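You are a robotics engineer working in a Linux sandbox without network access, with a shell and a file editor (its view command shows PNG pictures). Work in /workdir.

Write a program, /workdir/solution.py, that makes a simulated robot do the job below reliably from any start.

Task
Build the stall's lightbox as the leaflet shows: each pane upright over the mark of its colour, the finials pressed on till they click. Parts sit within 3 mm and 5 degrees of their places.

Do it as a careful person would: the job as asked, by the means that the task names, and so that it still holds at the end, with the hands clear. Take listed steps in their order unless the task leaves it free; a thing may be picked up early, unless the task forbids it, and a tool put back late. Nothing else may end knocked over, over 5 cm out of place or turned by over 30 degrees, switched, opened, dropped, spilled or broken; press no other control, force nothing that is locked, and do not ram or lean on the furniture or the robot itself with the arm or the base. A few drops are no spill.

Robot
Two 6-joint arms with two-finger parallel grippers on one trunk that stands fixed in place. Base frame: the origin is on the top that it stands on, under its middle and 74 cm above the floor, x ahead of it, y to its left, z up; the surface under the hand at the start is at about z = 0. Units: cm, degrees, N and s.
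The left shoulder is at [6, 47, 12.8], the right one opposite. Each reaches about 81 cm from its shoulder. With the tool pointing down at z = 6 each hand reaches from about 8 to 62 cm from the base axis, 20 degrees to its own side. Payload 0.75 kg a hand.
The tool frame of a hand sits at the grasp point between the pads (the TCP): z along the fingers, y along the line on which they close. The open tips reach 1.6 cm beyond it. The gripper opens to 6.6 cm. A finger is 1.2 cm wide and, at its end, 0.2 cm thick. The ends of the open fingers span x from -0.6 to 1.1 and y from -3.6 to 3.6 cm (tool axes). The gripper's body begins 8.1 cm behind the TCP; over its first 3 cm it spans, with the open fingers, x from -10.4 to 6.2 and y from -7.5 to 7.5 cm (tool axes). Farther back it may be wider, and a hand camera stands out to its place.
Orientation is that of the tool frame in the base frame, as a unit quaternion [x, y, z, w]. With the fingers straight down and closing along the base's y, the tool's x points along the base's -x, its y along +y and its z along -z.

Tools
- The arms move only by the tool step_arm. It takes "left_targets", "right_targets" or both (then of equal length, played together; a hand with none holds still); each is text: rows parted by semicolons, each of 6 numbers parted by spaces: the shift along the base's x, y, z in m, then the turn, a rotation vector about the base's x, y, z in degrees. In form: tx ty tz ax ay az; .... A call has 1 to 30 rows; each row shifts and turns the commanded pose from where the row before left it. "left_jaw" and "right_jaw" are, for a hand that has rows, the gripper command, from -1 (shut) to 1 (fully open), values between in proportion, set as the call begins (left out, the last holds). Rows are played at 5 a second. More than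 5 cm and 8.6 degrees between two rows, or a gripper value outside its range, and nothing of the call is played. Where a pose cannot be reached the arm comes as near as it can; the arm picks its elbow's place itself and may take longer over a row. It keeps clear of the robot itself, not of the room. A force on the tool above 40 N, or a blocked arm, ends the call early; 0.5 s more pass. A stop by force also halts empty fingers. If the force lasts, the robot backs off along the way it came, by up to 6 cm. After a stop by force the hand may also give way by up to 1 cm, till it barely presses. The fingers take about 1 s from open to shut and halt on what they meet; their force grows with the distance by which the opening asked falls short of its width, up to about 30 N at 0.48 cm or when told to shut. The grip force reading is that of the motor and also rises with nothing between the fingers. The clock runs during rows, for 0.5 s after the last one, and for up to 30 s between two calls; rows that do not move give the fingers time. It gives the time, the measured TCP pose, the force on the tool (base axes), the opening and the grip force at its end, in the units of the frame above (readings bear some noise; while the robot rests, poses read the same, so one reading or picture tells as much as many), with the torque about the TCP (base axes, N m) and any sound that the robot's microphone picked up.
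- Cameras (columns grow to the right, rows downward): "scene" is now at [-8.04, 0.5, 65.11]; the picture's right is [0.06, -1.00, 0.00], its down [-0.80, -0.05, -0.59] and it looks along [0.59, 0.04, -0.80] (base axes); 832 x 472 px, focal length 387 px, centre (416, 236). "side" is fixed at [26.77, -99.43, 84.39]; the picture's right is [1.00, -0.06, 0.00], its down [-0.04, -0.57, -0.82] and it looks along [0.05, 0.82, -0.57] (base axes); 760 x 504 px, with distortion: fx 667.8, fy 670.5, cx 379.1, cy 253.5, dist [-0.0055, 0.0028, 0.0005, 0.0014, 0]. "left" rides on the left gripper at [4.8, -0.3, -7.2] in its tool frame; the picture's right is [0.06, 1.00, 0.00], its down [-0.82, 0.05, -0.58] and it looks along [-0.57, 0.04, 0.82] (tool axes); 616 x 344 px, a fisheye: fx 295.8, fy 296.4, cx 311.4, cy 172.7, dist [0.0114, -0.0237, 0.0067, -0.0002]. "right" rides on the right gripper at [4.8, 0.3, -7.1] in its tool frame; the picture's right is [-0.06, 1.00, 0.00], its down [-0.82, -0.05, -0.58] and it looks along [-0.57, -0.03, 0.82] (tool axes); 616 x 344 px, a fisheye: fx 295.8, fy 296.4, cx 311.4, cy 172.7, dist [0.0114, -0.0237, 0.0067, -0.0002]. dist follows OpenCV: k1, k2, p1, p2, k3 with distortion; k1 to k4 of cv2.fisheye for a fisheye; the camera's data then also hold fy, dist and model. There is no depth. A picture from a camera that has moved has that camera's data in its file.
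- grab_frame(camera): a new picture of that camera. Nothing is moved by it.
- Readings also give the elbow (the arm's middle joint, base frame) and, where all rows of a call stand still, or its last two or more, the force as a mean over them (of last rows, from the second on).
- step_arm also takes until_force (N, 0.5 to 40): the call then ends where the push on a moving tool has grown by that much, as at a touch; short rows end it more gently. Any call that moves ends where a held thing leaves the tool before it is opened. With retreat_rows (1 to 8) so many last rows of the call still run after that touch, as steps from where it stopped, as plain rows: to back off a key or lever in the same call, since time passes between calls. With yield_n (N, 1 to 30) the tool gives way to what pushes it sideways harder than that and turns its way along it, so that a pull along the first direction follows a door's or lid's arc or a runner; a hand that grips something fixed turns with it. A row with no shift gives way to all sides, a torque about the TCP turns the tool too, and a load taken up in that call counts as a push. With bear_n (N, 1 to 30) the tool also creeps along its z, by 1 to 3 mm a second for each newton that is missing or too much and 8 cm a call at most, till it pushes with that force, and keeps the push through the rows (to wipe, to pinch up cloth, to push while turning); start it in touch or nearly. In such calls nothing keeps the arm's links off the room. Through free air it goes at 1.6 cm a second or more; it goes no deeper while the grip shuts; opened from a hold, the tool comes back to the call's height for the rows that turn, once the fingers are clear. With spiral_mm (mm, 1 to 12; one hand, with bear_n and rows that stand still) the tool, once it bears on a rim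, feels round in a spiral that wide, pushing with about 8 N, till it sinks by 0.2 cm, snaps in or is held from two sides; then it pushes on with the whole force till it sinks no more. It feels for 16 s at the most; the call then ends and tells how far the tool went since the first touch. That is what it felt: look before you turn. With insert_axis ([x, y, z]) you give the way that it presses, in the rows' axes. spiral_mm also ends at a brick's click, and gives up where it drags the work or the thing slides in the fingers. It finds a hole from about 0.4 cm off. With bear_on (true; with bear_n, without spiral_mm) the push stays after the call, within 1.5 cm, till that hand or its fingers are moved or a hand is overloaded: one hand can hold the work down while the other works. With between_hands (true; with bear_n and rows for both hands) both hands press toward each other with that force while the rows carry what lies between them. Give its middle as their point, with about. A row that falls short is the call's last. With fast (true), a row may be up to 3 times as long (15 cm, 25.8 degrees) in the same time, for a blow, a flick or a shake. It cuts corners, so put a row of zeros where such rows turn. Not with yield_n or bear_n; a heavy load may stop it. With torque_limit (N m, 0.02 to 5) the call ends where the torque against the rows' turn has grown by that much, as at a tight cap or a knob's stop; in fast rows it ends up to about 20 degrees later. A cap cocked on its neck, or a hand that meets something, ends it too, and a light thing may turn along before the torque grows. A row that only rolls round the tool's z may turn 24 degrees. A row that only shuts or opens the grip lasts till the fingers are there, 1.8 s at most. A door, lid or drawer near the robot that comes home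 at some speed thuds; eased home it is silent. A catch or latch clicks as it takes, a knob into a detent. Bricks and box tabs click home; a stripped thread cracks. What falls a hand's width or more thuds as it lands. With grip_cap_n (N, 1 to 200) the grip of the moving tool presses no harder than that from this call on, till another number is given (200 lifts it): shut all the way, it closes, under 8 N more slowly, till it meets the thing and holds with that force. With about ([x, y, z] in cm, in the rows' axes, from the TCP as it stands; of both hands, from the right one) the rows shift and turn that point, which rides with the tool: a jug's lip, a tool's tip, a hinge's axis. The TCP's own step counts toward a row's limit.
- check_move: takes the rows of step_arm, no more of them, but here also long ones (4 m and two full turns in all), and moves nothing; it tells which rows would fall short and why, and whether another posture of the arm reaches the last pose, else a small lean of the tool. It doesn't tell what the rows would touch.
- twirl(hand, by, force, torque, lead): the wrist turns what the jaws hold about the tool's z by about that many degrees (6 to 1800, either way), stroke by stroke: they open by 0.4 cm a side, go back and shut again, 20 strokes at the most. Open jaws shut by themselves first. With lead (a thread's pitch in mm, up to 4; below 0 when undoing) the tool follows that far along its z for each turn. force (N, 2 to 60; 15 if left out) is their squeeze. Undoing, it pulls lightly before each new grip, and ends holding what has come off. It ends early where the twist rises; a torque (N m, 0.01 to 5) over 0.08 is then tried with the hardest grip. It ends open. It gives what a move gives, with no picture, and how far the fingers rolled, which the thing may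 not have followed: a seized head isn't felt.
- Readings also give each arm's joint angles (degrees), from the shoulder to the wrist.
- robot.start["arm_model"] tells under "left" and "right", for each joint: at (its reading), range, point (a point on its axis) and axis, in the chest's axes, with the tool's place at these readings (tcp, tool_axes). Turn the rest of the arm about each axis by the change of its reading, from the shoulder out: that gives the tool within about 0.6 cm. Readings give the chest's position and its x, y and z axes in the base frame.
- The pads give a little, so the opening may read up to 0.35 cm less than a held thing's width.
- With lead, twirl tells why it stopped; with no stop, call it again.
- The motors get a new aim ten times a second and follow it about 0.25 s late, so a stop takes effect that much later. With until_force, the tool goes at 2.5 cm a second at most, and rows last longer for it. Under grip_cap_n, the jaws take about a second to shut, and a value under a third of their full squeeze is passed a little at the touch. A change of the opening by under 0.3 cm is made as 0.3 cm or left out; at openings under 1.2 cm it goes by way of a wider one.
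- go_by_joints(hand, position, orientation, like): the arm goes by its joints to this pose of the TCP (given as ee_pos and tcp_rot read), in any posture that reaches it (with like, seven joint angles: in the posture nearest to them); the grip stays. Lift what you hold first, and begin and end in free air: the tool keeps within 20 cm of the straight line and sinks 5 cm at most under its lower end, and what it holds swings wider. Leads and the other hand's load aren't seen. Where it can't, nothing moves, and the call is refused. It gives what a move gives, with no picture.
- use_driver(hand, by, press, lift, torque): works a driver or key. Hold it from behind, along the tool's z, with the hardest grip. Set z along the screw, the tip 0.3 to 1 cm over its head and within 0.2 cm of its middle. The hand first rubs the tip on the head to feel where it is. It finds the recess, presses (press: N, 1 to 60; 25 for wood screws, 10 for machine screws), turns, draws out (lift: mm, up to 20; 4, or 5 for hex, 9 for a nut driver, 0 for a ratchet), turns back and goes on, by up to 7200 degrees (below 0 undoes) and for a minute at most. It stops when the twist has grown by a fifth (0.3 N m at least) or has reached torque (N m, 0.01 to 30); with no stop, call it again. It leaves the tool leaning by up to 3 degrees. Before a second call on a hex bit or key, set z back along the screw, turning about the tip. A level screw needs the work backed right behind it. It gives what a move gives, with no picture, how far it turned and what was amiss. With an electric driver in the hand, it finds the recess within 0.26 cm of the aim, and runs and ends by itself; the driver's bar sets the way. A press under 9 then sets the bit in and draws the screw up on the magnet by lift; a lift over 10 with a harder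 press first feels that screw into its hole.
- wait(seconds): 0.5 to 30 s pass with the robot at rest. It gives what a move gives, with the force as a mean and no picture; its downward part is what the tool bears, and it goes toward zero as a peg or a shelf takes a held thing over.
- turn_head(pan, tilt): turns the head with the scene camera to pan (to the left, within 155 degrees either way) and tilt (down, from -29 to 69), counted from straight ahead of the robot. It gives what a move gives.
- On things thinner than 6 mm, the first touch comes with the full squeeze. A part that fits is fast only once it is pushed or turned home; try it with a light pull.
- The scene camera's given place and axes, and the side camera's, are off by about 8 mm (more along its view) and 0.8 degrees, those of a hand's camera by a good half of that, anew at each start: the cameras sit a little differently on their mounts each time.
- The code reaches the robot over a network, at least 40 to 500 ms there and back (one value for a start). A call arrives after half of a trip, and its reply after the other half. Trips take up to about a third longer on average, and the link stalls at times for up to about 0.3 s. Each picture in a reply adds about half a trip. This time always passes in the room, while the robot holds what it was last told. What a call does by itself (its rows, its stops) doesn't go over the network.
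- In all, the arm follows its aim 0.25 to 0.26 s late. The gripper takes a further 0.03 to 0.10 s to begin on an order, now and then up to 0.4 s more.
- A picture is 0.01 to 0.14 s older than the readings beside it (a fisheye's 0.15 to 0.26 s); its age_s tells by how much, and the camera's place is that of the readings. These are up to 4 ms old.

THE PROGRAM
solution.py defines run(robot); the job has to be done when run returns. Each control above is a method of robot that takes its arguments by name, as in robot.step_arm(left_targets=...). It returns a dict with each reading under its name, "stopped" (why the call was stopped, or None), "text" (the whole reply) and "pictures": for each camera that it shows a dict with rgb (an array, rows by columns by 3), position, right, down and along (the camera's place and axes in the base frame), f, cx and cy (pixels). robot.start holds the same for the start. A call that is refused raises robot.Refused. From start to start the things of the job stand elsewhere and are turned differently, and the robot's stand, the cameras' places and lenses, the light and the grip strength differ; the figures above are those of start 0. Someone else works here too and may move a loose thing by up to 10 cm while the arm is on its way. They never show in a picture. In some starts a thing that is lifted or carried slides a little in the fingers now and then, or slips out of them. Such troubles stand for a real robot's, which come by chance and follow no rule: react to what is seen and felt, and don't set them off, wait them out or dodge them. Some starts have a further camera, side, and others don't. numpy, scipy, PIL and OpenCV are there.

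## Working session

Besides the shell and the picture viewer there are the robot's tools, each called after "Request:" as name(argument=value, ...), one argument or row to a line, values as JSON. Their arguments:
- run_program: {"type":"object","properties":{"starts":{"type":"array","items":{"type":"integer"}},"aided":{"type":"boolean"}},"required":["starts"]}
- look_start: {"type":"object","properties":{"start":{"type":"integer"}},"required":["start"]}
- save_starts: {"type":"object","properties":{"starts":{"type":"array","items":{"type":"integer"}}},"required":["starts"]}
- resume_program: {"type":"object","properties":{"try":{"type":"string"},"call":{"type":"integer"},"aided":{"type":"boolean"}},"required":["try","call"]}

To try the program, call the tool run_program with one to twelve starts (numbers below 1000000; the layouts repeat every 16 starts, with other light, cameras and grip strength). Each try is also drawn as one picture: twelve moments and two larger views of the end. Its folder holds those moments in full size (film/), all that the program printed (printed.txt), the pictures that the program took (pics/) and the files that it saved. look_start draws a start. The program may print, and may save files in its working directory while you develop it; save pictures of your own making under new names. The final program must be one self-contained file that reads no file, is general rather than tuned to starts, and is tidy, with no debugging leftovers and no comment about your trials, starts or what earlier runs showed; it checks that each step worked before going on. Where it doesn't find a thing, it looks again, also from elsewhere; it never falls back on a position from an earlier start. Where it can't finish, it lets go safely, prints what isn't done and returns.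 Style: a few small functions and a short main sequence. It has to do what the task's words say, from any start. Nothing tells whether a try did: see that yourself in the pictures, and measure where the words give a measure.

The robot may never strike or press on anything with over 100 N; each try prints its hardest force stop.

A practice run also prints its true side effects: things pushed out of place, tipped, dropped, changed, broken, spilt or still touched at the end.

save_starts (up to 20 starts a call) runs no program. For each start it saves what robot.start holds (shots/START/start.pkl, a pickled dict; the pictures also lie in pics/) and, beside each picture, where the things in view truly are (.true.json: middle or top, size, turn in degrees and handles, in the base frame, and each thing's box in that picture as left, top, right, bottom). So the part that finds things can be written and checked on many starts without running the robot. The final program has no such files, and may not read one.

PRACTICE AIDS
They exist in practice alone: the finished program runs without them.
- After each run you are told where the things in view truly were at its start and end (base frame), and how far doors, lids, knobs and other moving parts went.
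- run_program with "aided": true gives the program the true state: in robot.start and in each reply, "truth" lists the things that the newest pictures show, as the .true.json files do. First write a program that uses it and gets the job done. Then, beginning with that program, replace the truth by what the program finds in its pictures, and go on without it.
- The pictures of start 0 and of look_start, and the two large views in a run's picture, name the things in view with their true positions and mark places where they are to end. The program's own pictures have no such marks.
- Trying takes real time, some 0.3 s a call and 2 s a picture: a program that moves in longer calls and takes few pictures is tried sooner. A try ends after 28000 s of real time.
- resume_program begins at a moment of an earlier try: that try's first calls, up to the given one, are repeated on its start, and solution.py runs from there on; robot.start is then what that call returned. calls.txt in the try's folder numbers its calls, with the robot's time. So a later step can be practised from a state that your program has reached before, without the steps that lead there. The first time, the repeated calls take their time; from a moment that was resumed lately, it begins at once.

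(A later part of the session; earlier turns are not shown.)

```bash
cd /workdir && ls && wc -l src/*.py dev/*.py | tail -60 && cat dev/mk.sh && cat dev/full.py
```

```text
__pycache__
dev
m0.png
m1.png
pics
runs
shots
solution.py
src
start0
tab.py
v.png
v2.png
    45 dev/base1.py
    32 dev/cam0.py
    96 dev/dbg.py
    15 dev/draw.py
    42 dev/dry.py
     6 dev/e10.py
    17 dev/e11.py
    26 dev/e2.py
    54 dev/e3.py
    31 dev/e4.py
    32 dev/e5.py
    38 dev/e6.py
    33 dev/e7.py
    16 dev/e8.py
    25 dev/e9.py
    39 dev/full.py
     7 dev/guard.py
    35 dev/kin.py
    55 dev/lib.py
    18 dev/mont.py
    73 dev/pl0.py
    10 dev/plot.py
    17 dev/refit.py
    20 dev/t1.py
    15 dev/t10.py
    38 dev/t11.py
     8 dev/t12.py
     8 dev/t13.py
    19 dev/t14.py
    20 dev/t15.py
    20 dev/t16.py
    13 dev/t17.py
    17 dev/t18.py
    19 dev/t19.py
    16 dev/t2.py
    17 dev/t20.py
    10 dev/t21.py
    35 dev/t22.py
    15 dev/t23.py
    11 dev/t24.py
    22 dev/t25.py
    18 dev/t26.py
    18 dev/t27.py
    16 dev/t28.py
    18 dev/t29.py
    17 dev/t3.py
     6 dev/t30.py
    10 dev/t31.py
    23 dev/t32.py
     7 dev/t33.py
    10 dev/t34.py
    19 dev/t35.py
     8 dev/t4.py
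    16 dev/t5.py
    32 dev/t6.py
    34 dev/t7.py
    15 dev/t8.py
    27 dev/t9.py
    28 dev/t9b.py
  3206 total
#!/bin/bash
# mk.sh [dev files...]: solution.py = sources + practice-only files
cd /workdir; cat src/*.py "$@" > solution.py; python3 -m py_compile solution.py

_choose,_recover,_fill,_find,_stock,_grooves,_put_in,_splay,_bear=choose,recover,fill,find,take_stock,find_grooves,put_in,splay,bear_down
def choose(bench,places):
    t0=time.process_time(); p=_choose(bench,places); T=p.goal@p.grasp
    print('JOB #%d %s %s'%(bench.robot.n,p.part,p.part.pose[:3,3]),p.arm.name,'giver' if p.giver else '','setdown' if p.place is None else '','held' if any(a.held for a in bench.arms) else '','cost %.1f z %.1f tilt %+.0f az %.0f early %d t=%.0f cpu %.0f'%(p.cost,p.grasp[2,3],angle(T[:3,2],-Z)*np.sign(T[2,0]),heading(T[:3,2]),p.early,bench.robot.t,time.process_time()-t0),flush=True)
    return p
def recover(bench):
    import traceback
    print('   in','/'.join(f.name for f in traceback.extract_tb(sys.exc_info()[2])[1:]),'#%d'%bench.robot.n,[(a.name,a.gap,str(a.held)) for a in bench.arms],flush=True); _recover(bench)
def take_stock(bench):
    keep(bench,'step',DBG['marks'],DBG['step'],sys._getframe(1).f_locals['places']); _stock(bench)
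def find(views,kind,colour,others):
    p=_find(views,kind,colour,others); b=DBG['bench']
    if DBG.get('seen')!=b.robot.n: DBG['seen']=b.robot.n; keep(b,'tour',[light(v) for v in views],b.robot.start.get('truth'))
    print('   found',kind,colour,p and '%.2f'%merit(p),p and (true_near(b,p) if b.robot.truth else p.pose[:3,3])); return p
def find_grooves(bench,views,post):
    n=len(views); _grooves(bench,views,post); print('   grooves',len(views)-n,true_near(bench,post) if bench.robot.truth else heading(post.pose[:,0]))
def put_in(bench,plan):
    _put_in(bench,plan); print('DONE',plan.part,gap_between(plan.goal,plan.part.pose),tru(bench,plan.part) if bench.robot.truth else '','t=%.0f'%bench.robot.t,flush=True)
def splay(bench,plan):
    s=_splay(bench,plan); print('   splay %.2f'%s); return s
def bear_down(arm):
    c=arm.clicks; _bear(arm); print('   pressed',arm.name,arm.force,arm.clicks-c)
RESUME=None
LAST=99
WATCH=3000
def run(robot):
    watchdog(WATCH); t0=time.time()
    if RESUME: bench,(marks,first,places)=resume(robot,RESUME); DBG['bench']=bench
    else:
        bench=DBG['bench']=begin(robot); first=0; places=None
    try:
        if not RESUME: marks=get_bearings(bench); print(marks,'t=%.0f'%bench.robot.t)
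        for k,step in list(enumerate(leaflet(marks)))[first:LAST]:
            DBG['marks'],DBG['step']=marks,k
            fill(bench,places if places and k==first else step)
        print('The lightbox is built.')
    except Trouble as trouble: print('Gave up:',trouble)
    stand_back(bench); print('END t=%.0f real %.0f cpu %.0f'%(bench.robot.t,time.time()-t0,time.process_time()))
```

```bash
cd /workdir && cat src/a_geom.py src/b_arm.py src/c_parts.py
```

```text
"""Builds the stall lightbox: candle, posts, panes, roof, finials.

Units are cm and degrees. Poses are 4x4 matrices in the plinth's frame: its origin is on the
table under the plinth's middle, its axes run along the plinth's sides. The plinth also serves
as the target on which both arms and their cameras are calibrated.
"""
import collections
import contextlib
import copy
import functools
import itertools

import cv2
import numpy as np
from scipy.ndimage import gaussian_filter1d
from scipy.optimize import least_squares
from scipy.spatial.distance import cdist
from scipy.spatial.transform import Rotation

X, Y, Z = np.eye(3)
inv, norm = np.linalg.inv, np.linalg.norm


class Trouble(Exception):
    """A step did not work out."""


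# ---------------------------------------------------------------- geometry

def shift(x=0.0, y=0.0, z=0.0):
    T = np.eye(4)
    T[:3, 3] = x, y, z
    return T


def turn(axis, degrees):
    """Turn about axis 0, 1 or 2; an array of angles gives an array of poses."""
    a = np.radians(degrees)
    T = np.zeros(np.shape(a) + (4, 4)) + np.eye(4)
    i, j = (axis + 1) % 3, (axis + 2) % 3
    T[..., i, i] = T[..., j, j] = np.cos(a)
    T[..., j, i], T[..., i, j] = np.sin(a), -np.sin(a)
    return T


def nudge(v):
    """Pose from a shift and a rotation vector in degrees; rows of them give an array of poses."""
    v = np.array(v, float)
    T = np.zeros(v.shape[:-1] + (4, 4)) + np.eye(4)
    T[..., :3, :3], T[..., :3, 3] = Rotation.from_rotvec(v[..., 3:], degrees=True).as_matrix(), v[..., :3]
    return T


def unnudge(T):
    return np.r_[T[:3, 3], Rotation.from_matrix(T[:3, :3]).as_rotvec(degrees=True)]


def gap_between(A, B):
    """Shift and turn, in the outer axes, that take pose A to pose B."""
    return np.r_[B[:3, 3] - A[:3, 3], unnudge(B @ inv(A))[3:]]


def moved(T, v):
    """Pose T shifted, and turned about its own origin, in the outer axes."""
    return shift(*T[:3, 3]) @ nudge(v) @ shift(*-T[:3, 3]) @ T


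def apply(T, points):
    """Points moved by a pose, or by each of an array of poses."""
    return np.asarray(points, float) @ np.swapaxes(T[..., :3, :3], -1, -2) + (T[:3, 3] if T.ndim == 2 else T[:, None, :3, 3])


def unit(v):
    return v / (norm(v, axis=-1, keepdims=True) + 1e-12)


def angle(a, b):
    return np.degrees(np.arccos(np.clip(unit(a) @ unit(b), -1, 1)))


def heading(v):
    return np.degrees(np.arctan2(v[1], v[0]))


def box_distance(points, boxes):
    """Distances of points (..., 3) from boxes, each a pose and three half sizes: (..., boxes)."""
    T = np.array([b[0] for b in boxes])
    local = (points @ np.hstack(T[:, :3, :3])).reshape(points.shape[:-1] + (-1, 3))
    out = np.abs(local - np.einsum('bi,bij->bj', T[:, :3, 3], T[:, :3, :3])) - [b[1] for b in boxes]
    return norm(np.maximum(out, 0), axis=-1) + np.minimum(out.max(-1), 0)


DOWN = turn(1, 180)


# ---------------------------------------------------------------- the arms

SIDES = {'left': 1, 'right': -1}
SHOULDER = (6.0, 47.0, 12.8)
CRANK, UPPER_ARM, FOREARM, HAND = 5.955, 30.0, 30.0, 20.0
JOINT_RANGE = np.array([[-100, 120], [-70, 66], [22, 165], [-165, 165], [16, 121], [-168, 168]])
# By how many degrees each joint lags behind its aim.
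FRICTION = np.array([0.33, 0.68, 0.45, 0.2, 0.12, 0.28])
OPEN, PAD = 6.6, 0.35
# Spheres (x, y, z, radius) in the tool frame: rail, motor and wrist, camera, bracket.
HAND_BALLS = np.array([[x, y, -9.9, 1.9] for x in (-1.3, 1.3) for y in (-5.7, -3, 0, 3, 5.7)]
                      + [[0, 0, z, 3.8] for z in (-13, -16.5, -20)]
                      + [[5.2, 0, -8.2, 1.7], [3.6, 0, -10.5, 1.5], [-4.5, 0, -12.5, 2.4]]
                      + [[-7.9, y, z, 2.6] for y in (-0.8, 0.8) for z in (-10.7, -12.6)])
# The same for one finger, with y counted from its pad.
FINGER_BALLS = np.array([[0, 0.15, 1.1, 0.5], [0, 0.3, 0.3, 0.6], [0.3, 0.5, -0.8, 0.7], [-0.3, 0.5, -0.8, 0.7],
                         [0.6, 0.8, -2.2, 0.9], [-0.6, 0.8, -2.2, 0.9], [1.1, 1.2, -4, 1.2],
                         [-1.1, 1.2, -4, 1.2], [1.3, 1.6, -6.4, 1.7], [-1.3, 1.6, -6.4, 1.7]]) + [PAD, 0, 0, 0]
# How far joint zeros, the camera's mount and the arm's foot may be off.
CALIBRATION_SPREAD = np.r_[1.2, 1, 1, 2.5, 1.5, 1.5, [0.5] * 3, [0.5] * 3, 2, 1.5, 0.2, 0.3, 0.3, 1]


def links(side, q):
    """Poses of the shoulder, the elbow and the tool in the base frame, for one or many postures."""
    q = np.moveaxis(np.asarray(q, float), -1, 0)
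    shoulder = shift(SHOULDER[0], side * SHOULDER[1], SHOULDER[2]) @ turn(2, -side * q[0]) @ turn(1, q[1])
    elbow = shoulder @ shift(CRANK, 0, UPPER_ARM) @ turn(1, q[2])
    wrist = elbow @ shift(z=FOREARM) @ turn(2, -side * q[3]) @ turn(1, q[4]) @ turn(2, -side * q[5])
    return shoulder, elbow, wrist @ shift(z=HAND)


def joints(side, T):
    """The elbow-up postures for tool poses in the base frame; NaN where they are out of reach."""
    w = T[..., :3, 3] - HAND * T[..., :3, 2] - np.multiply(SHOULDER, (1, side, 1))
    x, y, z = np.moveaxis(w, -1, 0)
    upper, kink = np.hypot(CRANK, UPPER_ARM), np.arctan2(CRANK, UPPER_ARM)
    cos = (x * x + y * y + z * z - upper ** 2 - FOREARM ** 2) / (2 * upper * FOREARM)
    bend = np.arccos(np.where(np.abs(cos) <= 1, cos, np.nan))
    swing = np.arctan2(y, x)
    lean = np.arctan2(np.hypot(x, y), z) - np.arctan2(FOREARM * np.sin(bend), upper + FOREARM * cos)
    W = turn(1, -np.degrees(lean + bend)) @ turn(2, -np.degrees(swing)) @ T
    return np.degrees(np.stack([-side * swing, lean - kink, bend + kink, -side * np.arctan2(W[..., 1, 2], W[..., 0, 2]),
                                np.arccos(np.clip(W[..., 2, 2], -1, 1)),
                                -side * np.arctan2(W[..., 2, 1], -W[..., 2, 0])], -1))


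def slack(q):
    """Degrees left to the nearest joint limit; those of a nearly straight elbow give little reach and count less."""
    spare = np.minimum((q - JOINT_RANGE[:, 0]) * [1, 1, 0.3, 1, 1, 1], JOINT_RANGE[:, 1] - q)
    return np.nan_to_num(spare.min(-1), nan=-99)


def read_pose(reply, name):
    T = shift(*reply[name + '_ee_pos'])
    T[:3, :3] = Rotation.from_quat(reply[name + '_tcp_rot']).as_matrix()
    return T


def camera_pose(picture):
    T = shift(*picture['position'])
    T[:3, :3] = Rotation.from_matrix(np.column_stack([picture[k] for k in ('right', 'down', 'along')])).as_matrix()
    return T


def hand_balls(gap):
    finger = FINGER_BALLS + [0, gap / 2, 0, 0]
    return np.vstack([finger, finger * [1, -1, 1, 1], HAND_BALLS])


class Arm:
    """One arm: its calibrated kinematics, its commanded and measured joints, and what it holds."""

    def __init__(self, robot, name):
        self.robot, self.name, self.side = robot, name, SIDES[name]
        self.held, self.grip, self.open_view, self.partner, self.clicks = None, None, None, None, 0
        self.read(robot.start)
        self.aim, self.bias, self.base = self.q, np.zeros(6), np.eye(4)
        self.nominal_mount = inv(read_pose(robot.start, name)) @ camera_pose(robot.start['pictures'][name])
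        self.error = np.zeros(18)
        self.sightings, self.finger_sightings = [], []

    def read(self, reply):
        told = np.array(reply[self.name + '_joint angles'])[[0, 1, 3, 4, 5, 6]]
        fine = joints(self.side, read_pose(reply, self.name))
        self.q = fine if np.abs(fine - told).max() < 1 else told
        self.gap = reply[self.name + '_finger_gap']
        self.force = np.array(reply[self.name + '_force'])
        self.clicks += any(sound in reply['text'].partition('heard')[2] for sound in ('snap', 'click'))
        if self.held:
            self.held.pose = self.tool() @ self.grip

    def foot(self, error=None):
        return nudge((self.error if error is None else error)[12:]) @ self.base

    def mount(self, error=None):
        return self.nominal_mount @ nudge((self.error if error is None else error)[6:12])

    def tool(self, q=None, error=None):
        q, error = self.q if q is None else q, self.error if error is None else error
        return self.foot(error) @ links(self.side, q + error[:6])[2]

    def posture(self, T):
        return joints(self.side, inv(self.foot()) @ T) - self.error[:6]

    def balls(self, q, gap=None, load=None):
        """Centres (postures, n, 3) and radii (n) of spheres that cover the arm and a load."""
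        hand = np.vstack([hand_balls(self.gap if gap is None else gap)] + ([] if load is None else [load]))
        sets = (np.array([[1.5, 0, z, 4.5] for z in (10, 17, 24, 30)]),
                np.array([[0, 0, z, 3.8] for z in (0, 5, 10, 15, 20, 25)]), hand)
        poses = links(self.side, np.atleast_2d(q) + self.error[:6])
        centres = [apply(self.foot() @ T, b[:, :3]) for T, b in zip(poses, sets)]
        return np.concatenate(centres, 1), np.vstack(sets)[:, 3]

    def play(self, postures, opening=None, **options):
        """Sends postures as rows, one after the other."""
        if (slack(np.array(postures)) < -3).any():
            raise Trouble('a pose is out of the %s arm\'s reach' % self.name)
        lead_in = np.linspace(self.aim, postures[0], int(np.abs(postures[0] - self.aim).sum() / 4) + 1, endpoint=False)
        plan = np.vstack([lead_in, postures])
        poses = links(self.side, plan)[2]
        rows = [' '.join('%.7f' % v for v in gap_between(a, b) / [100, 100, 100, 1, 1, 1])
                for a, b in zip(poses, poses[1:])]
        if opening is not None:
            options[self.name + '_jaw'] = float(np.clip(2 * opening / OPEN - 1, -1, 1))
        for i in range(0, len(rows), 30):
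            try:
                reply = self.robot.step_arm(**{self.name + '_targets': '; '.join(rows[i:i + 30])}, **options)
            except self.robot.Refused as refusal:
                self.aim = plan[i]
                raise Trouble('a move was refused: %s' % refusal)
            self.read(reply)
            self.partner.read(reply)
            if reply['stopped'] or np.abs(self.q - plan[min(i + 30, len(rows))]).max() > 3 and 'out of reach' in reply['text']:
                self.aim = self.q
                raise Trouble('the %s arm was stopped: %s' % (self.name, reply['stopped'] or 'out of reach'))
        self.aim = np.array(postures[-1], float)

    def follow(self, corners, speed=1.0, **options):
        """Moves through postures along straight lines in joint space, easing in and out."""
        corners = np.vstack([self.aim, corners])
        dense = np.vstack([np.linspace(a, b, 40, endpoint=False) for a, b in zip(corners, corners[1:])] + [corners[-1]])
        T = links(self.side, dense)[2]
        turned = np.degrees(norm(np.diff(T[:, :3, :3], axis=0), axis=(1, 2))) / np.sqrt(2)
        cost = np.max([norm(np.diff(T[:, :3, 3], axis=0), axis=1) / 3.5, turned / 6.4,
                       np.abs(np.diff(dense, axis=0)).max(1) / 9], axis=0)
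        way = np.r_[0, np.cumsum(cost + 1e-9)] / speed
        steps = np.r_[0.5, np.ones(max(0, int(np.ceil(way[-1] - 1)))), 0.5]
        marks = np.cumsum(steps) / steps.sum() * way[-1]
        self.play(np.column_stack([np.interp(marks, way, column) for column in dense.T]), **options)
        self.bias = self.aim - self.q - 0.7 * FRICTION * np.clip((corners[-1] - corners[-2]) / 2, -1, 1)

    def creep(self, T, learn=0.6, **options):
        """Moves the tool along a straight line, leading each joint by its friction.

        In free air, `learn` is the share of the miss at the end that corrects later moves.
        """
        start = self.tool()
        v = gap_between(start, T)
        rows = int(np.ceil(max(2, norm(v[:3]) / 0.8 + 1.5, norm(v[3:]) / 3)))
        shares = np.linspace(0, 1, rows + 1)
        path = self.posture(np.array([moved(start, v * s) for s in shares + 0.3 * shares * (1 - shares)]))
        way = np.clip(np.diff(path, axis=0) * rows / 0.12, -1, 1)
        self.play(path[1:] + self.bias + FRICTION * way, **options)
        self.bias = self.bias + learn * np.clip(path[-1] - self.q, -1, 1)

    def settle(self, T, held=np.eye(4), within=0.07):
        """Creeps till the tool, or a point that rides with it, stands over its goal."""
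        for _ in range(4):
            self.creep(T)
            miss = gap_between(self.tool() @ held, T @ held)
            if norm(miss[:3] * [1, 1, 0.5]) < within:
                return

    def jaws(self, opening):
        self.play([self.aim] * int(2 + abs(opening - self.gap)), opening)


# ---------------------------------------------------------------- the kit

BOARD_TOP, PLINTH_TOP = 0.8, 3.9
BOARD_HALF, PLINTH_HALF, PITCH = (16.0, 40.0), 7.4, 5.45
TENON, POST_BODY, PIN, ROOF_PLATE = 1.6, 12.6, 1.9, 0.6
PANE_SIZE = (0.4, 10.0, 12.5)
EAVES = PLINTH_TOP + POST_BODY
COLOURS = ('pink', 'yellow', 'orange', 'green')
WIDTH = {'candle': 3.8, 'post': 1.8, 'pane': 0.4, 'roof': 2.05, 'finial': 1.7}


def block(x, y, z0, z1, at=(0, 0)):
    """A box with half sizes x and y that reaches from z0 to z1."""
    return shift(at[0], at[1], (z0 + z1) / 2), np.array([x, y, (z1 - z0) / 2])


# A part's origin is the middle of its foot, with z up when it is in place.
BLOCKS = {
    'candle': [block(1.8, 1.8, 0, 4.6), block(0.5, 0.5, 4.6, 6.7)],
    'post': [block(0.9, 0.9, TENON, TENON + POST_BODY), block(0.57, 0.57, 0, TENON),
             block(0.3, 0.3, TENON + POST_BODY, TENON + POST_BODY + PIN)],
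    'pane': [block(PANE_SIZE[0] / 2, PANE_SIZE[1] / 2, 0, PANE_SIZE[2])],
    'roof': [block(7.5, 7.5, 0, ROOF_PLATE), block(3.8, 3.8, ROOF_PLATE, 1.6), block(2.2, 2.2, 1.6, 3.0),
             block(0.9, 0.9, 3.0, 5.4)],
    'finial': [block(0.8, 0.8, 0, 2.6)],
}


def cuboid(box):
    return apply(box[0], np.array(list(itertools.product((-1, 1), repeat=3))) * box[1])


def lathe(*profile):
    """Vertices of a round solid from pairs of radius and height."""
    return np.vstack([(turn(2, np.arange(20) * 18.0) @ [r, 0, z, 1])[:, :3] for r, z in profile])


# The convex solids whose outlines are looked for, with their paint.
SOLIDS = {
    'candle': [(lathe((1.9, 0), (1.9, 4.5)), 'wax'), (lathe((0.3, 4.7), (0.57, 5.3), (0.47, 5.9), (0.08, 6.7)), 'flame')],
    'post': [(cuboid(BLOCKS['post'][0]), 'wood'), (cuboid(BLOCKS['post'][1]), 'wood'),
             (lathe((0.35, 14.2), (0.35, 15.75), (0.17, 16.1)), 'brass')],
    'pane': [(cuboid(BLOCKS['pane'][0]), None)],
    'roof': [(cuboid(BLOCKS['roof'][0]), 'red'), (lathe((1.03, 3.0), (1.03, 4.4), (0.7, 5.4)), 'brass')],
    'finial': [(lathe((0.85, 0), (0.85, 1.6), (0.55, 2.15), (0.12, 2.6)), 'brass')],
}


class Part:
    def __init__(self, kind, pose, colour=None):
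        self.kind, self.pose, self.colour = kind, pose, colour
        self.placed, self.examined, self.origin = False, False, pose
        self.spread = np.r_[0.5, 0.5, 0.1, 1, 1, 3]

    def edges(self, view):
        boxes = self.boxes()
        return [(*silhouette(view, self.pose, vertices), paint or self.colour, boxes[:k] + boxes[k + 1:])
                for k, (vertices, paint) in enumerate(SOLIDS[self.kind])]

    def __str__(self):
        return '%s %s' % (self.colour, self.kind) if self.kind == 'pane' else self.kind

    def boxes(self):
        return [(self.pose @ T, half) for T, half in BLOCKS[self.kind]]

    def balls(self, grip):
        """Spheres that cover the part, in the frame of a tool that holds it with that grip."""
        rows = []
        for T, half in BLOCKS[self.kind]:
            r = np.clip(half.min(), 0.7, 1.8)
            axes = [np.linspace(-1, 1, int(np.ceil(h / r / 1.2))) * (h - r) if h > 1.2 * r else [0] for h in half]
            rows += [np.r_[apply(grip @ T, p), r] for p in itertools.product(*axes)]
        return np.array(rows)


FLOOR = [block(100, 150, -10, 0), block(*BOARD_HALF, 0, BOARD_TOP)]
FURNITURE = [block(7.8, 7.8, 0, PLINTH_TOP),
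             (shift(17, 0, 0) @ turn(1, 32) @ shift(3, 0, 16), np.array([3, 24, 16])),
             block(5, 150, 0, 120, (40, 0)), block(13, 11, 0, 9, (-2, -54))]
MAST = shift(0, 0, 0) @ turn(1, -9) @ shift(z=35), np.array([4, 4, 35])
HOLDERS = {'post': block(1.25, 1.25, 0, 1.9), 'pane': block(0.9, 3.9, 0, 1.9)}
# Room that is kept free as long as it is not known where the parts stand.
UNKNOWN = block(BOARD_HALF[0], BOARD_HALF[1], 0, 17.2)
QUARTERS = turn(2, np.arange(4) * 90.0)
CORNERS = QUARTERS @ shift(-PITCH, -PITCH, PLINTH_TOP - TENON)
```

```bash
cd /workdir && cat src/d_vision.py src/e_bench.py
```

```text
# ---------------------------------------------------------------- seeing

# How far a colour may stray from a paint, and the paint's shades from shadow to gloss, relative to white.
PAINTS = {
    'red': (0.24, [(0.42, 0.05, 0.05), (0.82, 0.17, 0.15), (0.82, 0.48, 0.44)]),
    'brass': (0.2, [(0.3, 0.19, 0.04), (0.8, 0.57, 0.12), (1.1, 0.98, 0.45)]),
    'wax': (0.2, [(0.45, 0.4, 0.32), (1.14, 1.12, 1.06)]),
    'flame': (0.2, [(0.45, 0.33, 0.12), (0.85, 0.7, 0.33), (1.05, 0.98, 0.55)]),
    'wood': (0.12, [(0.06, 0.025, 0.015), (0.2, 0.09, 0.05), (0.42, 0.25, 0.17)]),
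    'black': (0.15, [(0, 0, 0), (0.25, 0.25, 0.25)]),
    'pink': (0.15, [(0.35, 0.13, 0.12), (0.5, 0.27, 0.3), (0.95, 0.64, 0.76), (1.04, 0.84, 0.97)]),
    'yellow': (0.18, [(0.44, 0.3, 0.11), (0.62, 0.54, 0.26), (0.95, 0.88, 0.47), (1.1, 1.06, 0.72)]),
    'orange': (0.18, [(0.42, 0.19, 0.04), (0.66, 0.38, 0.11), (0.97, 0.7, 0.24), (1.0, 0.8, 0.45), (1.12, 0.92, 0.44)]),
    'green': (0.2, [(0.22, 0.28, 0.07), (0.55, 0.76, 0.35), (0.86, 1.03, 0.64)]),
}


@functools.cache
def paint_table(paint):
    tolerance, shades = PAINTS[paint]
    colours = np.indices((64, 64, 64)).reshape(3, -1).T / 50
    shades = np.linspace(shades[:-1], shades[1:], 12).reshape(-1, 3)
    dim = np.eye(3) - 0.4 / 3
    stray = cdist(colours @ dim, shades @ dim).min(1)
    return np.float32(np.clip(1.15 - stray / tolerance, 0, 1)).reshape(64, 64, 64)


def likeness(rgb, paint):
    """How well white-balanced colours match a paint, from 0 to 1."""
    cell = np.clip(rgb * 50 + 0.5, 0, 63).astype(int)
    return paint_table(paint)[cell[..., 0], cell[..., 1], cell[..., 2]]


def sample(image, pixels):
    flat = np.float32(pixels).reshape(-1, 2)
    flat = np.pad(flat, ((0, -len(flat) % 1000 + 1000), (0, 0))).reshape(-1, 1000, 2)
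    found = cv2.remap(image, flat, None, cv2.INTER_LINEAR, borderMode=cv2.BORDER_REPLICATE)
    return found.reshape((-1,) + image.shape[2:])[:pixels.size // 2].reshape(pixels.shape[:-1] + image.shape[2:])


class View:
    """A white-balanced picture with the pose of its camera."""

    def __init__(self, picture, pose, spread, arm=None):
        rgb = np.float32(picture['rgb'])
        few = rgb[::4, ::4].reshape(-1, 3)
        self.rgb = rgb / np.median(few[few.min(1) >= np.percentile(few.min(1), 84)], axis=0)
        self.pose, self.spread, self.arm = pose, np.array(spread, float), arm
        self.focal = np.array([picture['f'], picture.get('fy', picture['f'])])
        self.centre = np.array([picture['cx'], picture['cy']])
        self.bend = np.r_[picture['dist'][3::-1], 1] if picture.get('model') == 'fisheye' else None
        self.balls, self.fingers = np.zeros((0, 4)), np.zeros(rgb.shape[:2], np.uint8)
        self.carried, self.maps = {}, {}

    def of(self, thing):
        """This view, its camera moved along with a thing that has been carried on since."""
        view = copy.copy(self)
        view.pose = self.carried.get(thing, np.eye(4)) @ self.pose
        return view

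    def cover_fingers(self, mount, gap):
        """Marks where the camera's own fingers are in the picture."""
        corners = np.vstack([FINGERTIP, FINGER_REST]) + [0, gap / 2, 0]
        rim = np.linspace(corners, np.roll(corners, -1, axis=0), 5, axis=1).reshape(-1, 3)
        self.fingers = np.zeros_like(self.fingers)
        for mirror in (1, -1):
            polygon = [np.int32(self.pixels(apply(self.pose @ inv(mount), rim * [1, mirror, 1])))]
            cv2.polylines(cv2.fillPoly(self.fingers, polygon, 1), polygon, True, 1, 7)

    @property
    def eye(self):
        return self.pose[:3, 3]

    def pixels(self, points):
        v = (points - self.eye) @ self.pose[:3, :3]
        if self.bend is None:
            return v[..., :2] / np.maximum(v[..., 2:], 1e-3) * self.focal + self.centre
        t = np.arctan2(norm(v[..., :2], axis=-1), v[..., 2])
        return unit(v[..., :2]) * (t * np.polyval(self.bend, np.minimum(t * t, 2)))[..., None] * self.focal + self.centre

    def rays(self, pixels):
        w = (np.asarray(pixels, float) - self.centre) / self.focal
        r = norm(w, axis=-1, keepdims=True)
        t = np.arctan(r) if self.bend is None else r
        for _ in range(0 if self.bend is None else 5):
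            t = r / np.polyval(self.bend, t * t)
        return np.concatenate([unit(w) * np.sin(t), np.cos(t)], -1) @ self.pose[:3, :3].T

    def on_level(self, pixels, z):
        rays = self.rays(pixels)
        return self.eye + rays * (z - self.eye[2]) / np.minimum(rays[..., 2:], -1e-3)

    def painted(self, paint, blur=0.0):
        """Where the picture shows a paint (without one, the picture itself), blurred by about so many pixels."""
        blur = 1.5 ** round(np.log(np.clip(blur, 0.2, 12)) / np.log(1.5))
        if (paint, 0) not in self.maps:
            self.maps[paint, 0] = likeness(self.rgb, paint) if paint else self.rgb
        if (paint, blur) not in self.maps:
            self.maps[paint, blur] = cv2.GaussianBlur(self.maps[paint, 0], (0, 0), blur)
        return self.maps[paint, blur]

    def frames(self, pixels):
        """Which pixels lie in the picture, beside the camera's own fingers."""
        inside = ((pixels > 5) & (pixels < np.array(self.rgb.shape[1::-1]) - 6)).all(-1)
        return inside & (sample(self.fingers, pixels) == 0) & ((self.bend is None) | (norm(pixels - self.centre, axis=-1) < 300))

    def shows(self, points, boxes=()):
        """Which points are in the picture and not behind an arm or a box."""
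        return self.frames(self.pixels(points)) & ~hidden(self.eye, points, self.balls, boxes)


def hidden(eye, points, balls, boxes):
    """Which points lie behind a sphere or a box, as seen from the eye."""
    rays, ranges = unit(points - eye), norm(points - eye, axis=1)[:, None]
    to_ball = balls[:, :3] - eye
    along = rays @ to_ball.T
    behind = ((along > 0) & (along < ranges + 0.3) & ((to_ball ** 2).sum(1) - along ** 2 < balls[:, 3] ** 2)).any(1)
    if not boxes:
        return behind
    T, half = np.array([b[0] for b in boxes]), np.array([b[1] for b in boxes]) - 0.04
    local = np.einsum('bi,bij->bj', eye - T[:, :3, 3], T[:, :3, :3])
    slope = 1 / ((rays @ np.hstack(T[:, :3, :3])).reshape(len(points), -1, 3) + 1e-9)
    near, far = (-half - local) * slope, (half - local) * slope
    enter, leave = np.minimum(near, far).max(2), np.maximum(near, far).min(2)
    return behind | ((enter < leave) & (enter > 0) & (enter < ranges - 0.1)).any(1)


def along_edges(view, pose, starts, ends, spacing=4.0):
    """Points about `spacing` pixels apart on edges, and the edges' directions there."""
    lengths = norm(view.pixels(apply(pose, ends)) - view.pixels(apply(pose, starts)), axis=1)
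    reach = np.r_[0, np.cumsum(np.minimum(lengths, 400))]
    marks = np.arange(spacing / 2, reach[-1], spacing)
    i = np.searchsorted(reach, marks) - 1
    share = (marks - reach[i]) / (reach[i + 1] - reach[i])
    keep = (lengths[i] < 12) | (np.minimum(share, 1 - share) * lengths[i] > 2)
    return (starts[i] + share[:, None] * (ends - starts)[i])[keep], unit(ends - starts)[i][keep]


def silhouette(view, pose, vertices):
    """Edges round a convex solid as the camera sees it, with the solid on their right in the picture."""
    v = apply(inv(view.pose) @ pose, vertices)
    ahead = unit(unit(v).mean(0))
    right = unit(np.cross(Y, ahead))
    flat = np.c_[v @ right, v @ np.cross(ahead, right)] / (v @ ahead)[:, None]
    hull = cv2.convexHull(np.float32(flat * 1000), returnPoints=False)[:, 0]
    return vertices[hull], vertices[np.roll(hull, -1)]


def normals_in(view, points, directions):
    """Pixels of edge points, and the normals there that point away from the edge's right."""
    pixels = view.pixels(points)
    tangents = unit(view.pixels(points + 0.02 * directions) - pixels)
    return pixels, tangents[:, ::-1] * [1, -1]


def outline(view, thing, others=()):
    """The thing's visible edges: (points in its own frame, directions, paint on their right) each."""
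    found = []
    for starts, ends, paint, boxes in thing.edges(view):
        points, directions = along_edges(view, thing.pose, starts, ends)
        if len(points):
            seen = view.shows(apply(thing.pose, points), boxes + [b for o in others if o is not thing for b in o.boxes()])
            if seen.any():
                found.append((points[seen], directions[seen], paint))
    return found


def trace(view, thing, others, reach):
    """Finds the thing's edges within `reach` pixels: points, pixels found, normals, and how many were sought."""
    found, sought = [(np.zeros((0, 3)), np.zeros((0, 2)), np.zeros((0, 2)))], 0
    steps = np.arange(-reach - 3, reach + 3.01, 0.5)
    for points, directions, paint in outline(view, thing, others):
        pixels, normals = normals_in(view, apply(thing.pose, points), directions @ thing.pose[:3, :3].T)
        line = pixels[:, None] + steps[:, None] * normals[:, None]
        profile = np.mean([sample(view.rgb, line + d * normals[:, None, ::-1] * [1, -1]) for d in (-1.3, 0, 1.3)], axis=0)
        # The lens blurs linear light, so an edge lies where that changes fastest.
        sharp, slope = (norm(gaussian_filter1d(p, 1.6, axis=1, order=1), axis=2) for p in (profile ** 2.2, profile))
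        match = likeness(profile, paint)
        before, at, after = sharp[:, 4:-6], sharp[:, 5:-5], sharp[:, 6:-4]
        inside, outside = np.maximum(match[:, :-10], match[:, 1:-9]), np.minimum(match[:, 8:-2], match[:, 10:])
        step = inside - outside * (0.3 if paint == 'wax' else 1)
        score = (at >= before) * (at > after) * step * np.minimum(slope[:, 5:-5] / 0.03, 1)
        rows, best = np.arange(len(points)), (score * (1 - 0.4 * (steps[5:-5] / reach) ** 2)).argmax(1)
        a, b, c = before[rows, best], at[rows, best], after[rows, best]
        offset = steps[5 + best] + 0.25 * (a - c) / np.minimum(a - 2 * b + c, -1e-9)
        good = score[rows, best] > 0.25
        found.append((points[good], (pixels + offset[:, None] * normals)[good], normals[good]))
        sought += len(points)
    return [np.vstack(column) for column in zip(*found)] + [sought]


def adjust(views, things, others=(), reaches=(6, 3, 2)):
    """Moves cameras and things, within their spreads, till the things' edges fit the pictures.

    Each gets `doubt`, the covariance of its pose; each thing also `fit`, the share of its edge
    points that lie on an edge in the pictures, and `support`, their number.
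    """
    items = list(views) + list(things)
    begin = [item.pose for item in items]
    prior = [inv(np.diag(i.spread ** 2) if np.ndim(i.spread) == 1 else i.spread) for i in items]
    slots = {id(item): slice(6 * k, 6 * k + 6) for k, item in enumerate(items)}
    for reach in reaches:
        traced = [(v, t, *trace(v.of(t), t, list(things) + list(others), reach)) for v in views for t in things]
        for _ in range(3):
            H, g = np.zeros((6 * len(items),) * 2), np.zeros(6 * len(items))
            for item, start, weight in zip(items, begin, prior):
                s = slots[id(item)]
                H[s, s], g[s] = weight, weight @ gap_between(item.pose, start)
            hits = {id(t): np.zeros(2) for t in things}
            for view, thing, points, targets, normals, sought in traced:
                P = apply(thing.pose, points)
                at = view.of(thing).pixels(P + np.vstack([np.zeros(3), np.eye(3) * 0.01])[:, None])
                miss = ((targets - at[0]) * normals).sum(1)
                slope = ((at[1:] - at[0]) * normals).sum(2).T / 0.01
                J = np.zeros((len(P), len(g)))
                for item, sign in ((thing, 1), (view, -1)):
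                    J[:, slots[id(item)]] = sign * np.c_[slope, np.radians(np.cross(P - item.pose[:3, 3], slope))]
                weight = 2.5 / (1 + len(P) / 80) / (1 + (miss / (0.3 * reach)) ** 2)
                # An outline may also look evenly swollen or shrunk by a fraction of a pixel.
                swell, firmness = J.T @ weight, weight.sum() + 10
                H += J.T @ (J * weight[:, None]) - np.outer(swell, swell) / firmness
                g += J.T @ (miss * weight) - swell * (miss @ weight) / firmness
                hits[id(thing)] += (np.abs(miss) < 1.3).sum(), sought
            step = np.linalg.solve(H, g)
            for item in items:
                item.pose = moved(item.pose, step[slots[id(item)]])
    covariance = inv(H)
    for item in items:
        item.doubt = covariance[slots[id(item)], slots[id(item)]]
    for thing in things:
        thing.support, thing.fit = hits[id(thing)][0], hits[id(thing)][0] / max(1, hits[id(thing)][1])


def contrast(views, thing, others, poses, depth):
    """For poses near its own, how much more the thing's paint shows just inside its edges than just outside."""
    total, count = np.zeros(len(poses)), 1e-9
    for view in (v.of(thing) for v in views):
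        for points, directions, paint in outline(view, thing, others):
            step = len(points) // 40 + 1
            rays = points[::step] - apply(inv(thing.pose), view.eye)
            out = depth * unit(np.cross(directions[::step], rays))
            blur = 0.5 * depth * view.focal[0] / norm(rays, axis=1).mean()
            pixels = view.pixels(apply(poses, np.vstack([points[::step] - out, points[::step] + out])))
            inside, outside = np.split(sample(view.painted(paint, blur), pixels), 2, axis=1)
            if paint == 'wax':
                # Wax is nearly as white as the board, so any change of shade counts.
                change = norm(np.subtract(*np.split(sample(view.painted(None, blur), pixels), 2, axis=1)), axis=2)
                outside = outside * np.exp(-change / 0.25)
            total, count = total + step * (inside - outside).sum(1), count + step * len(rays)
    return total / count


def search(views, thing, others, ways, depths=(0.7, 0.4, 0.2)):
    """Moves a thing to where it stands out best; `ways` are rows of shift and turn, each a likely move."""
    start, best, random = thing.pose, np.zeros((1, len(ways))), np.random.default_rng(0)
    for k, depth in enumerate(depths):
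        cloud = np.vstack([best, random.choice(best, 500) + random.normal(size=(500, len(ways))) * 0.4 ** k])
        poses = moved(start, cloud @ ways)
        score = contrast(views, thing, others, poses, depth) - 0.012 * (cloud ** 2).sum(1)
        best, thing.pose = cloud[np.argsort(-score)[:8]], poses[score.argmax()]
    return score.max()


def grid(step, *extents):
    """Shifts a step apart, up to these extents along x, y and z."""
    return np.array(list(itertools.product(*[np.arange(-int(e / step), int(e / step) + 1) * step for e in extents])))


def square(half_x, half_y, z, T=np.eye(4), inward=True):
    """Edges of a level rectangle; seen from above, its inside (or else its outside) is on their right."""
    corners = apply(T, [[half_x, half_y, z], [half_x, -half_y, z], [-half_x, -half_y, z], [-half_x, half_y, z]])
    corners = corners if inward else corners[::-1]
    return corners, np.roll(corners, -1, axis=0)


class Plinth:
    """The plinth as a target: the edges of its colour marks, its sockets and its far corners."""
    pose, spread = np.eye(4), np.full(6, 1e-4)

    def boxes(self):
        return [block(PLINTH_HALF, PLINTH_HALF, 0, PLINTH_TOP)]

    def edges(self, view):
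        pieces = []
        for Q in turn(2, np.arange(4) * 90.0):
            far = apply(inv(self.pose @ Q), view.eye)[0] < 5
            starts, ends = square(0.545, 3.57, PLINTH_TOP, Q @ shift(6.59), False)
            pieces += [(starts[[0, 1, 3]], ends[[0, 1, 3]]) if far else (starts, ends),
                       square(0.66, 0.66, PLINTH_TOP, Q @ shift(PITCH, PITCH), False)]
            if far:
                rim = apply(Q, [[PLINTH_HALF, y, PLINTH_TOP] for y in (PLINTH_HALF, 4, -4, -PLINTH_HALF)])
                pieces.append((rim[::2], rim[1::2]))
        return [(*map(np.vstack, zip(*pieces)), 'red', [])]


class Building(Plinth):
    """The plinth and the parts that are on it, as one target."""

    def __init__(self, parts):
        self.parts = parts

    def edges(self, view):
        pieces = [(*edge[:3], [box for part in self.parts for box in part.boxes()]) for edge in super().edges(view)]
        for part in self.parts:
            around = self.boxes() + [box for other in self.parts if other is not part for box in other.boxes()]
            pieces += [(apply(part.pose, starts), apply(part.pose, ends), paint, boxes + around)
                       for starts, ends, paint, boxes in part.edges(view)]
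        return pieces


# The outline of a fingertip as its own camera sees it, in the tool frame, with y counted from the pad.
FINGERTIP = np.array([[1.32, 0.81, -0.31], [0.89, 0.0, 1.71], [-0.1, -0.04, 1.63], [-0.86, 0.12, -1.01]])
FINGER_REST = np.array([[-2.6, 0.3, -7], [-1, 7, -7.5], [3.6, 7, -5], [2.8, 3.4, -2.4], [1.9, 1.8, -2.3]])


class Fingertips:
    spread = np.r_[[0.8] * 3, [0.5] * 3]

    def __init__(self, pose, gap):
        self.pose, self.gap = pose, gap

    def boxes(self):
        return []

    def edges(self, view):
        line = FINGERTIP + [0, self.gap / 2, 0]
        other = line[::-1] * [1, -1, 1]
        return [(np.vstack([line[1:], other[1:]]), np.vstack([line[:-1], other[:-1]]), 'black', [])]


def pose_miss(predicted, seen, doubt):
    return np.linalg.solve(np.linalg.cholesky(doubt), gap_between(predicted, seen))


def calibrate(arm):
    """Fits the arm's joint zeros, camera mount and foot to all that its camera has seen."""
    play = np.diag(np.r_[[0.1] * 3, [0.25] * 3] ** 2)

    def misses(error):
        mount = arm.mount(error)
        cameras = arm.tool(np.array([q for q, _, _ in arm.sightings]), error) @ mount
        return np.concatenate([error / CALIBRATION_SPREAD]
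                              + [pose_miss(T, seen, doubt + play) for T, (_, seen, doubt) in zip(cameras, arm.sightings)]
                              + [pose_miss(inv(mount), seen, doubt + play / 25) for seen, doubt in arm.finger_sightings])

    arm.error = least_squares(misses, arm.error, loss='soft_l1', f_scale=2, max_nfev=25).x


# ---------------------------------------------------------------- the workbench

MARGIN = 2.5


class Bench:
    """Both arms and all that is known of the things round them."""

    def __init__(self, robot):
        self.robot = robot
        self.arms = [Arm(robot, name) for name in SIDES]
        self.arms[0].partner, self.arms[1].partner = self.arms[::-1]
        self.plinth, self.parts, self.posts, self.fixtures = Plinth(), [], {}, [UNKNOWN]
        self.head = np.eye(4)
        self.random = np.random.default_rng(0)

    def body(self, arm, q=None):
        """The arm's spheres as rows of x, y, z and radius."""
        centres, radii = arm.balls(arm.q if q is None else q)
        return np.c_[centres.reshape(-1, 3), np.tile(radii, len(centres))]

    def obstacles(self, *but):
        parts = [box for part in self.parts if part not in but for box in part.boxes()]
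        return FLOOR + FURNITURE + [(self.arms[0].foot() @ MAST[0], MAST[1])] + self.fixtures + parts

    def room(self, arm, postures, boxes, gap=None, load=None, balls=None, margin=0.0):
        """For each posture, the distance from the arm and its load to the nearest box or sphere.

        The margin swells all of the arm but its fingers.
        """
        centres, radii = arm.balls(postures, gap, load)
        radii = radii + margin * (radii >= 1.5)
        free = box_distance(centres, boxes).min(2)
        if balls is not None:
            free = np.minimum(free, (cdist(centres.reshape(-1, 3), balls[:, :3]) - balls[:, 3] - 1.5).min(1).reshape(free.shape))
        return (free - radii).min(1)

    def apart(self, arm, postures, other_postures, gap):
        """The least distance between the arm and its partner, each in any of its postures."""
        (a, radii), (b, _) = arm.balls(postures, gap), arm.partner.balls(other_postures, gap)
        return min((cdist(p, r) - radii - radii[:, None]).min() for p in a for r in b)

    def route(self, arm, goal):
        """Corners of a way from the arm's aim to a posture that keeps clear of everything, or None."""
        if slack(goal) < 0:
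            return None
        boxes, balls = self.obstacles(arm.held), self.body(arm.partner)
        load = arm.held.balls(arm.grip) if arm.held else None
        ends = np.array([arm.aim, goal])
        at_ends, tips = self.room(arm, ends, boxes, load=load, balls=balls), arm.tool(ends)[:, :3, 3]

        def free(a, b):
            way = np.linspace(a, b, int((np.abs(b - a) * [1, 1, 1, 0.4, 0.4, 0.25]).sum() / 3) + 3)
            for part in (way[len(way) // 2::5], way):
                near_end = at_ends - 0.3 + 0.2 * cdist(arm.tool(part)[:, :3, 3], tips)
                if (self.room(arm, part, boxes, load=load, balls=balls) < np.minimum(near_end.min(1), MARGIN)).any():
                    return False
            return True

        def length(way):
            return (np.abs(np.diff(way, axis=0)) * [1, 1, 1, 0.6, 0.6, 0.6]).max(1).sum()

        if free(*ends):
            return [goal]
        trees = [[ends[:1]], [ends[1:]]]
        for attempt in range(500):
            own, far = trees[attempt % 2], trees[1 - attempt % 2]
            way = own[self.random.integers(len(own)) // 2]
            toward = way[-1] + self.random.uniform(0, 0.7) * (far[0][0] - way[-1]) * self.random.uniform(0, 1, 6)
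            via = toward + self.random.normal([0, -5, 0, 0, 0, 0], [7, 9, 12, 10, 12, 10]) * self.random.uniform(0.4, 2)
            via = np.clip(via, JOINT_RANGE[:, 0] + [3, 3, 12, 3, 3, 3], JOINT_RANGE[:, 1] - 3)
            if free(way[-1], via):
                own.append(np.vstack([way, via]))
                for back in sorted(far, key=lambda w: length(np.vstack([w, via])))[:3]:
                    if free(via, back[-1]):
                        whole = list(np.vstack([own[-1], back[::-1]])[::1 - 2 * (attempt % 2)])
                        for k in range(len(whole) - 2, 0, -1):
                            if free(whole[k - 1], whole[k + 1]):
                                del whole[k]
                        return whole[1:]
        return None

    def make_way(self, arm, postures):
        """Parks the other arm if it stands near any of these postures."""
        load = arm.held.balls(arm.grip) if arm.held else None
        if self.room(arm, postures, [block(1, 1, -99, -98)], OPEN, load, self.body(arm.partner)).min() < 2:
            self.park(arm.partner)

    def travel(self, arm, goal, **options):
        way = self.route(arm, goal)
        if way is None and not arm.partner.held and not self.parked(arm.partner):
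            self.park(arm.partner)
            way = self.route(arm, goal)
        if way is None:
            raise Trouble('no free way for the %s arm' % arm.name)
        arm.follow(way, **options)

    def rest_posture(self, arm):
        return joints(arm.side, shift(30, 47 * arm.side, 28) @ DOWN)

    def parked(self, arm):
        return np.abs(arm.aim - self.rest_posture(arm)).max() < 2

    def park(self, arm):
        if not self.parked(arm):
            way = self.route(arm, self.rest_posture(arm))
            if way is None:
                raise Trouble('the %s arm cannot get clear' % arm.name)
            arm.follow(way, opening=None if arm.held else OPEN)

    def look(self, arm):
        """A picture of the arm's camera."""
        picture = self.robot.grab_frame(camera=arm.name)['pictures'][arm.name]
        view = View(picture, arm.tool() @ arm.mount(), np.r_[[0.25] * 3, [0.6] * 3], arm)
        view.balls = self.body(arm.partner)
        view.cover_fingers(arm.mount(), arm.gap)
        if arm.gap > OPEN - 0.2:
            arm.open_view = copy.copy(view)
        return view

    def align(self, view):
        """Shifts a view till what has been built stands out best in it."""
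        building = Building([part for part in self.parts if part.placed])
        loose = [part for part in self.parts if not part.placed]
        if sum(len(points) for points, _, _ in outline(view, building, loose)) > 60:
            search([view], building, loose, np.eye(3, 6) * 0.35, (0.4, 0.25))
            view.pose = inv(building.pose) @ view.pose

    def visible(self, arm, postures, points, boxes):
        """Which share of the points the camera of an open hand would see from each posture."""
        view, shares = copy.copy(arm.open_view), []
        view.balls = self.body(arm.partner)
        for view.pose in arm.tool(postures) @ arm.mount():
            shares.append(view.shows(points, boxes).mean())
        return np.array(shares)

    def overview(self):
        """A picture of the scene camera, its pose fitted to the plinth once that is known."""
        picture = self.robot.grab_frame(camera='scene')['pictures']['scene']
        view = View(picture, self.head @ camera_pose(picture), np.r_[0.8, 0.8, 0.8, 0.8, 0.8, 0.8])
        view.balls = np.vstack([self.body(arm) for arm in self.arms])
        return view

    def viewpoints(self, arm, target, distances, elevations, aside=10):
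        """Postures in which the arm's camera looks at a point and the arm is clear of things."""
        stands = np.array([turn(0, -90 - e) @ shift(z=-d) @ turn(2, roll) @ turn(0, -aside)
                           for e in elevations for d in distances for roll in range(0, 360, 45)])
        cameras = shift(*target) @ turn(2, np.arange(0, 360, 12.0))[:, None] @ stands
        q = arm.posture(cameras.reshape(-1, 4, 4) @ inv(arm.mount()))
        q = q[slack(q) > 4]
        return q[self.room(arm, q, self.obstacles(), OPEN) > 2] if len(q) else q

    def look_at(self, points, direction, distances=(20, 26, 32)):
        """A picture of these points from about this direction, by the free hand that sees them best."""
        target, boxes = points.mean(0), [box for part in self.parts for box in part.boxes()]
        elevation, options = 90 - angle(direction, Z), []
        for arm in (arm for arm in self.arms if not arm.held):
            q = self.viewpoints(arm, target, distances, np.minimum(elevation + np.array([-12, 0, 12]), 85), 14)
            rays = (arm.tool(q) @ arm.mount())[:, :3, 3] - target
            cost = (norm(rays, axis=1) / 15 + angle(rays, direction) / 25 + 2 / slack(q) + np.abs(q - arm.aim).max(1) / 200
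                    - 4 * self.visible(arm, q, points, boxes) + self.random.uniform(0, 0.3, len(q)))
            options += [(c, arm, posture) for c, posture in zip(cost, q)]
        for _, arm, posture in sorted(options, key=lambda option: option[0])[:6]:
            try:
                self.make_way(arm, posture[None])
                self.travel(arm, posture, opening=OPEN)
            except Trouble:
                continue
            view = self.look(arm)
            self.align(view)
            adjust([view], [self.plinth], self.parts)
            return view
        raise Trouble('no camera gets a view of the spot')
```

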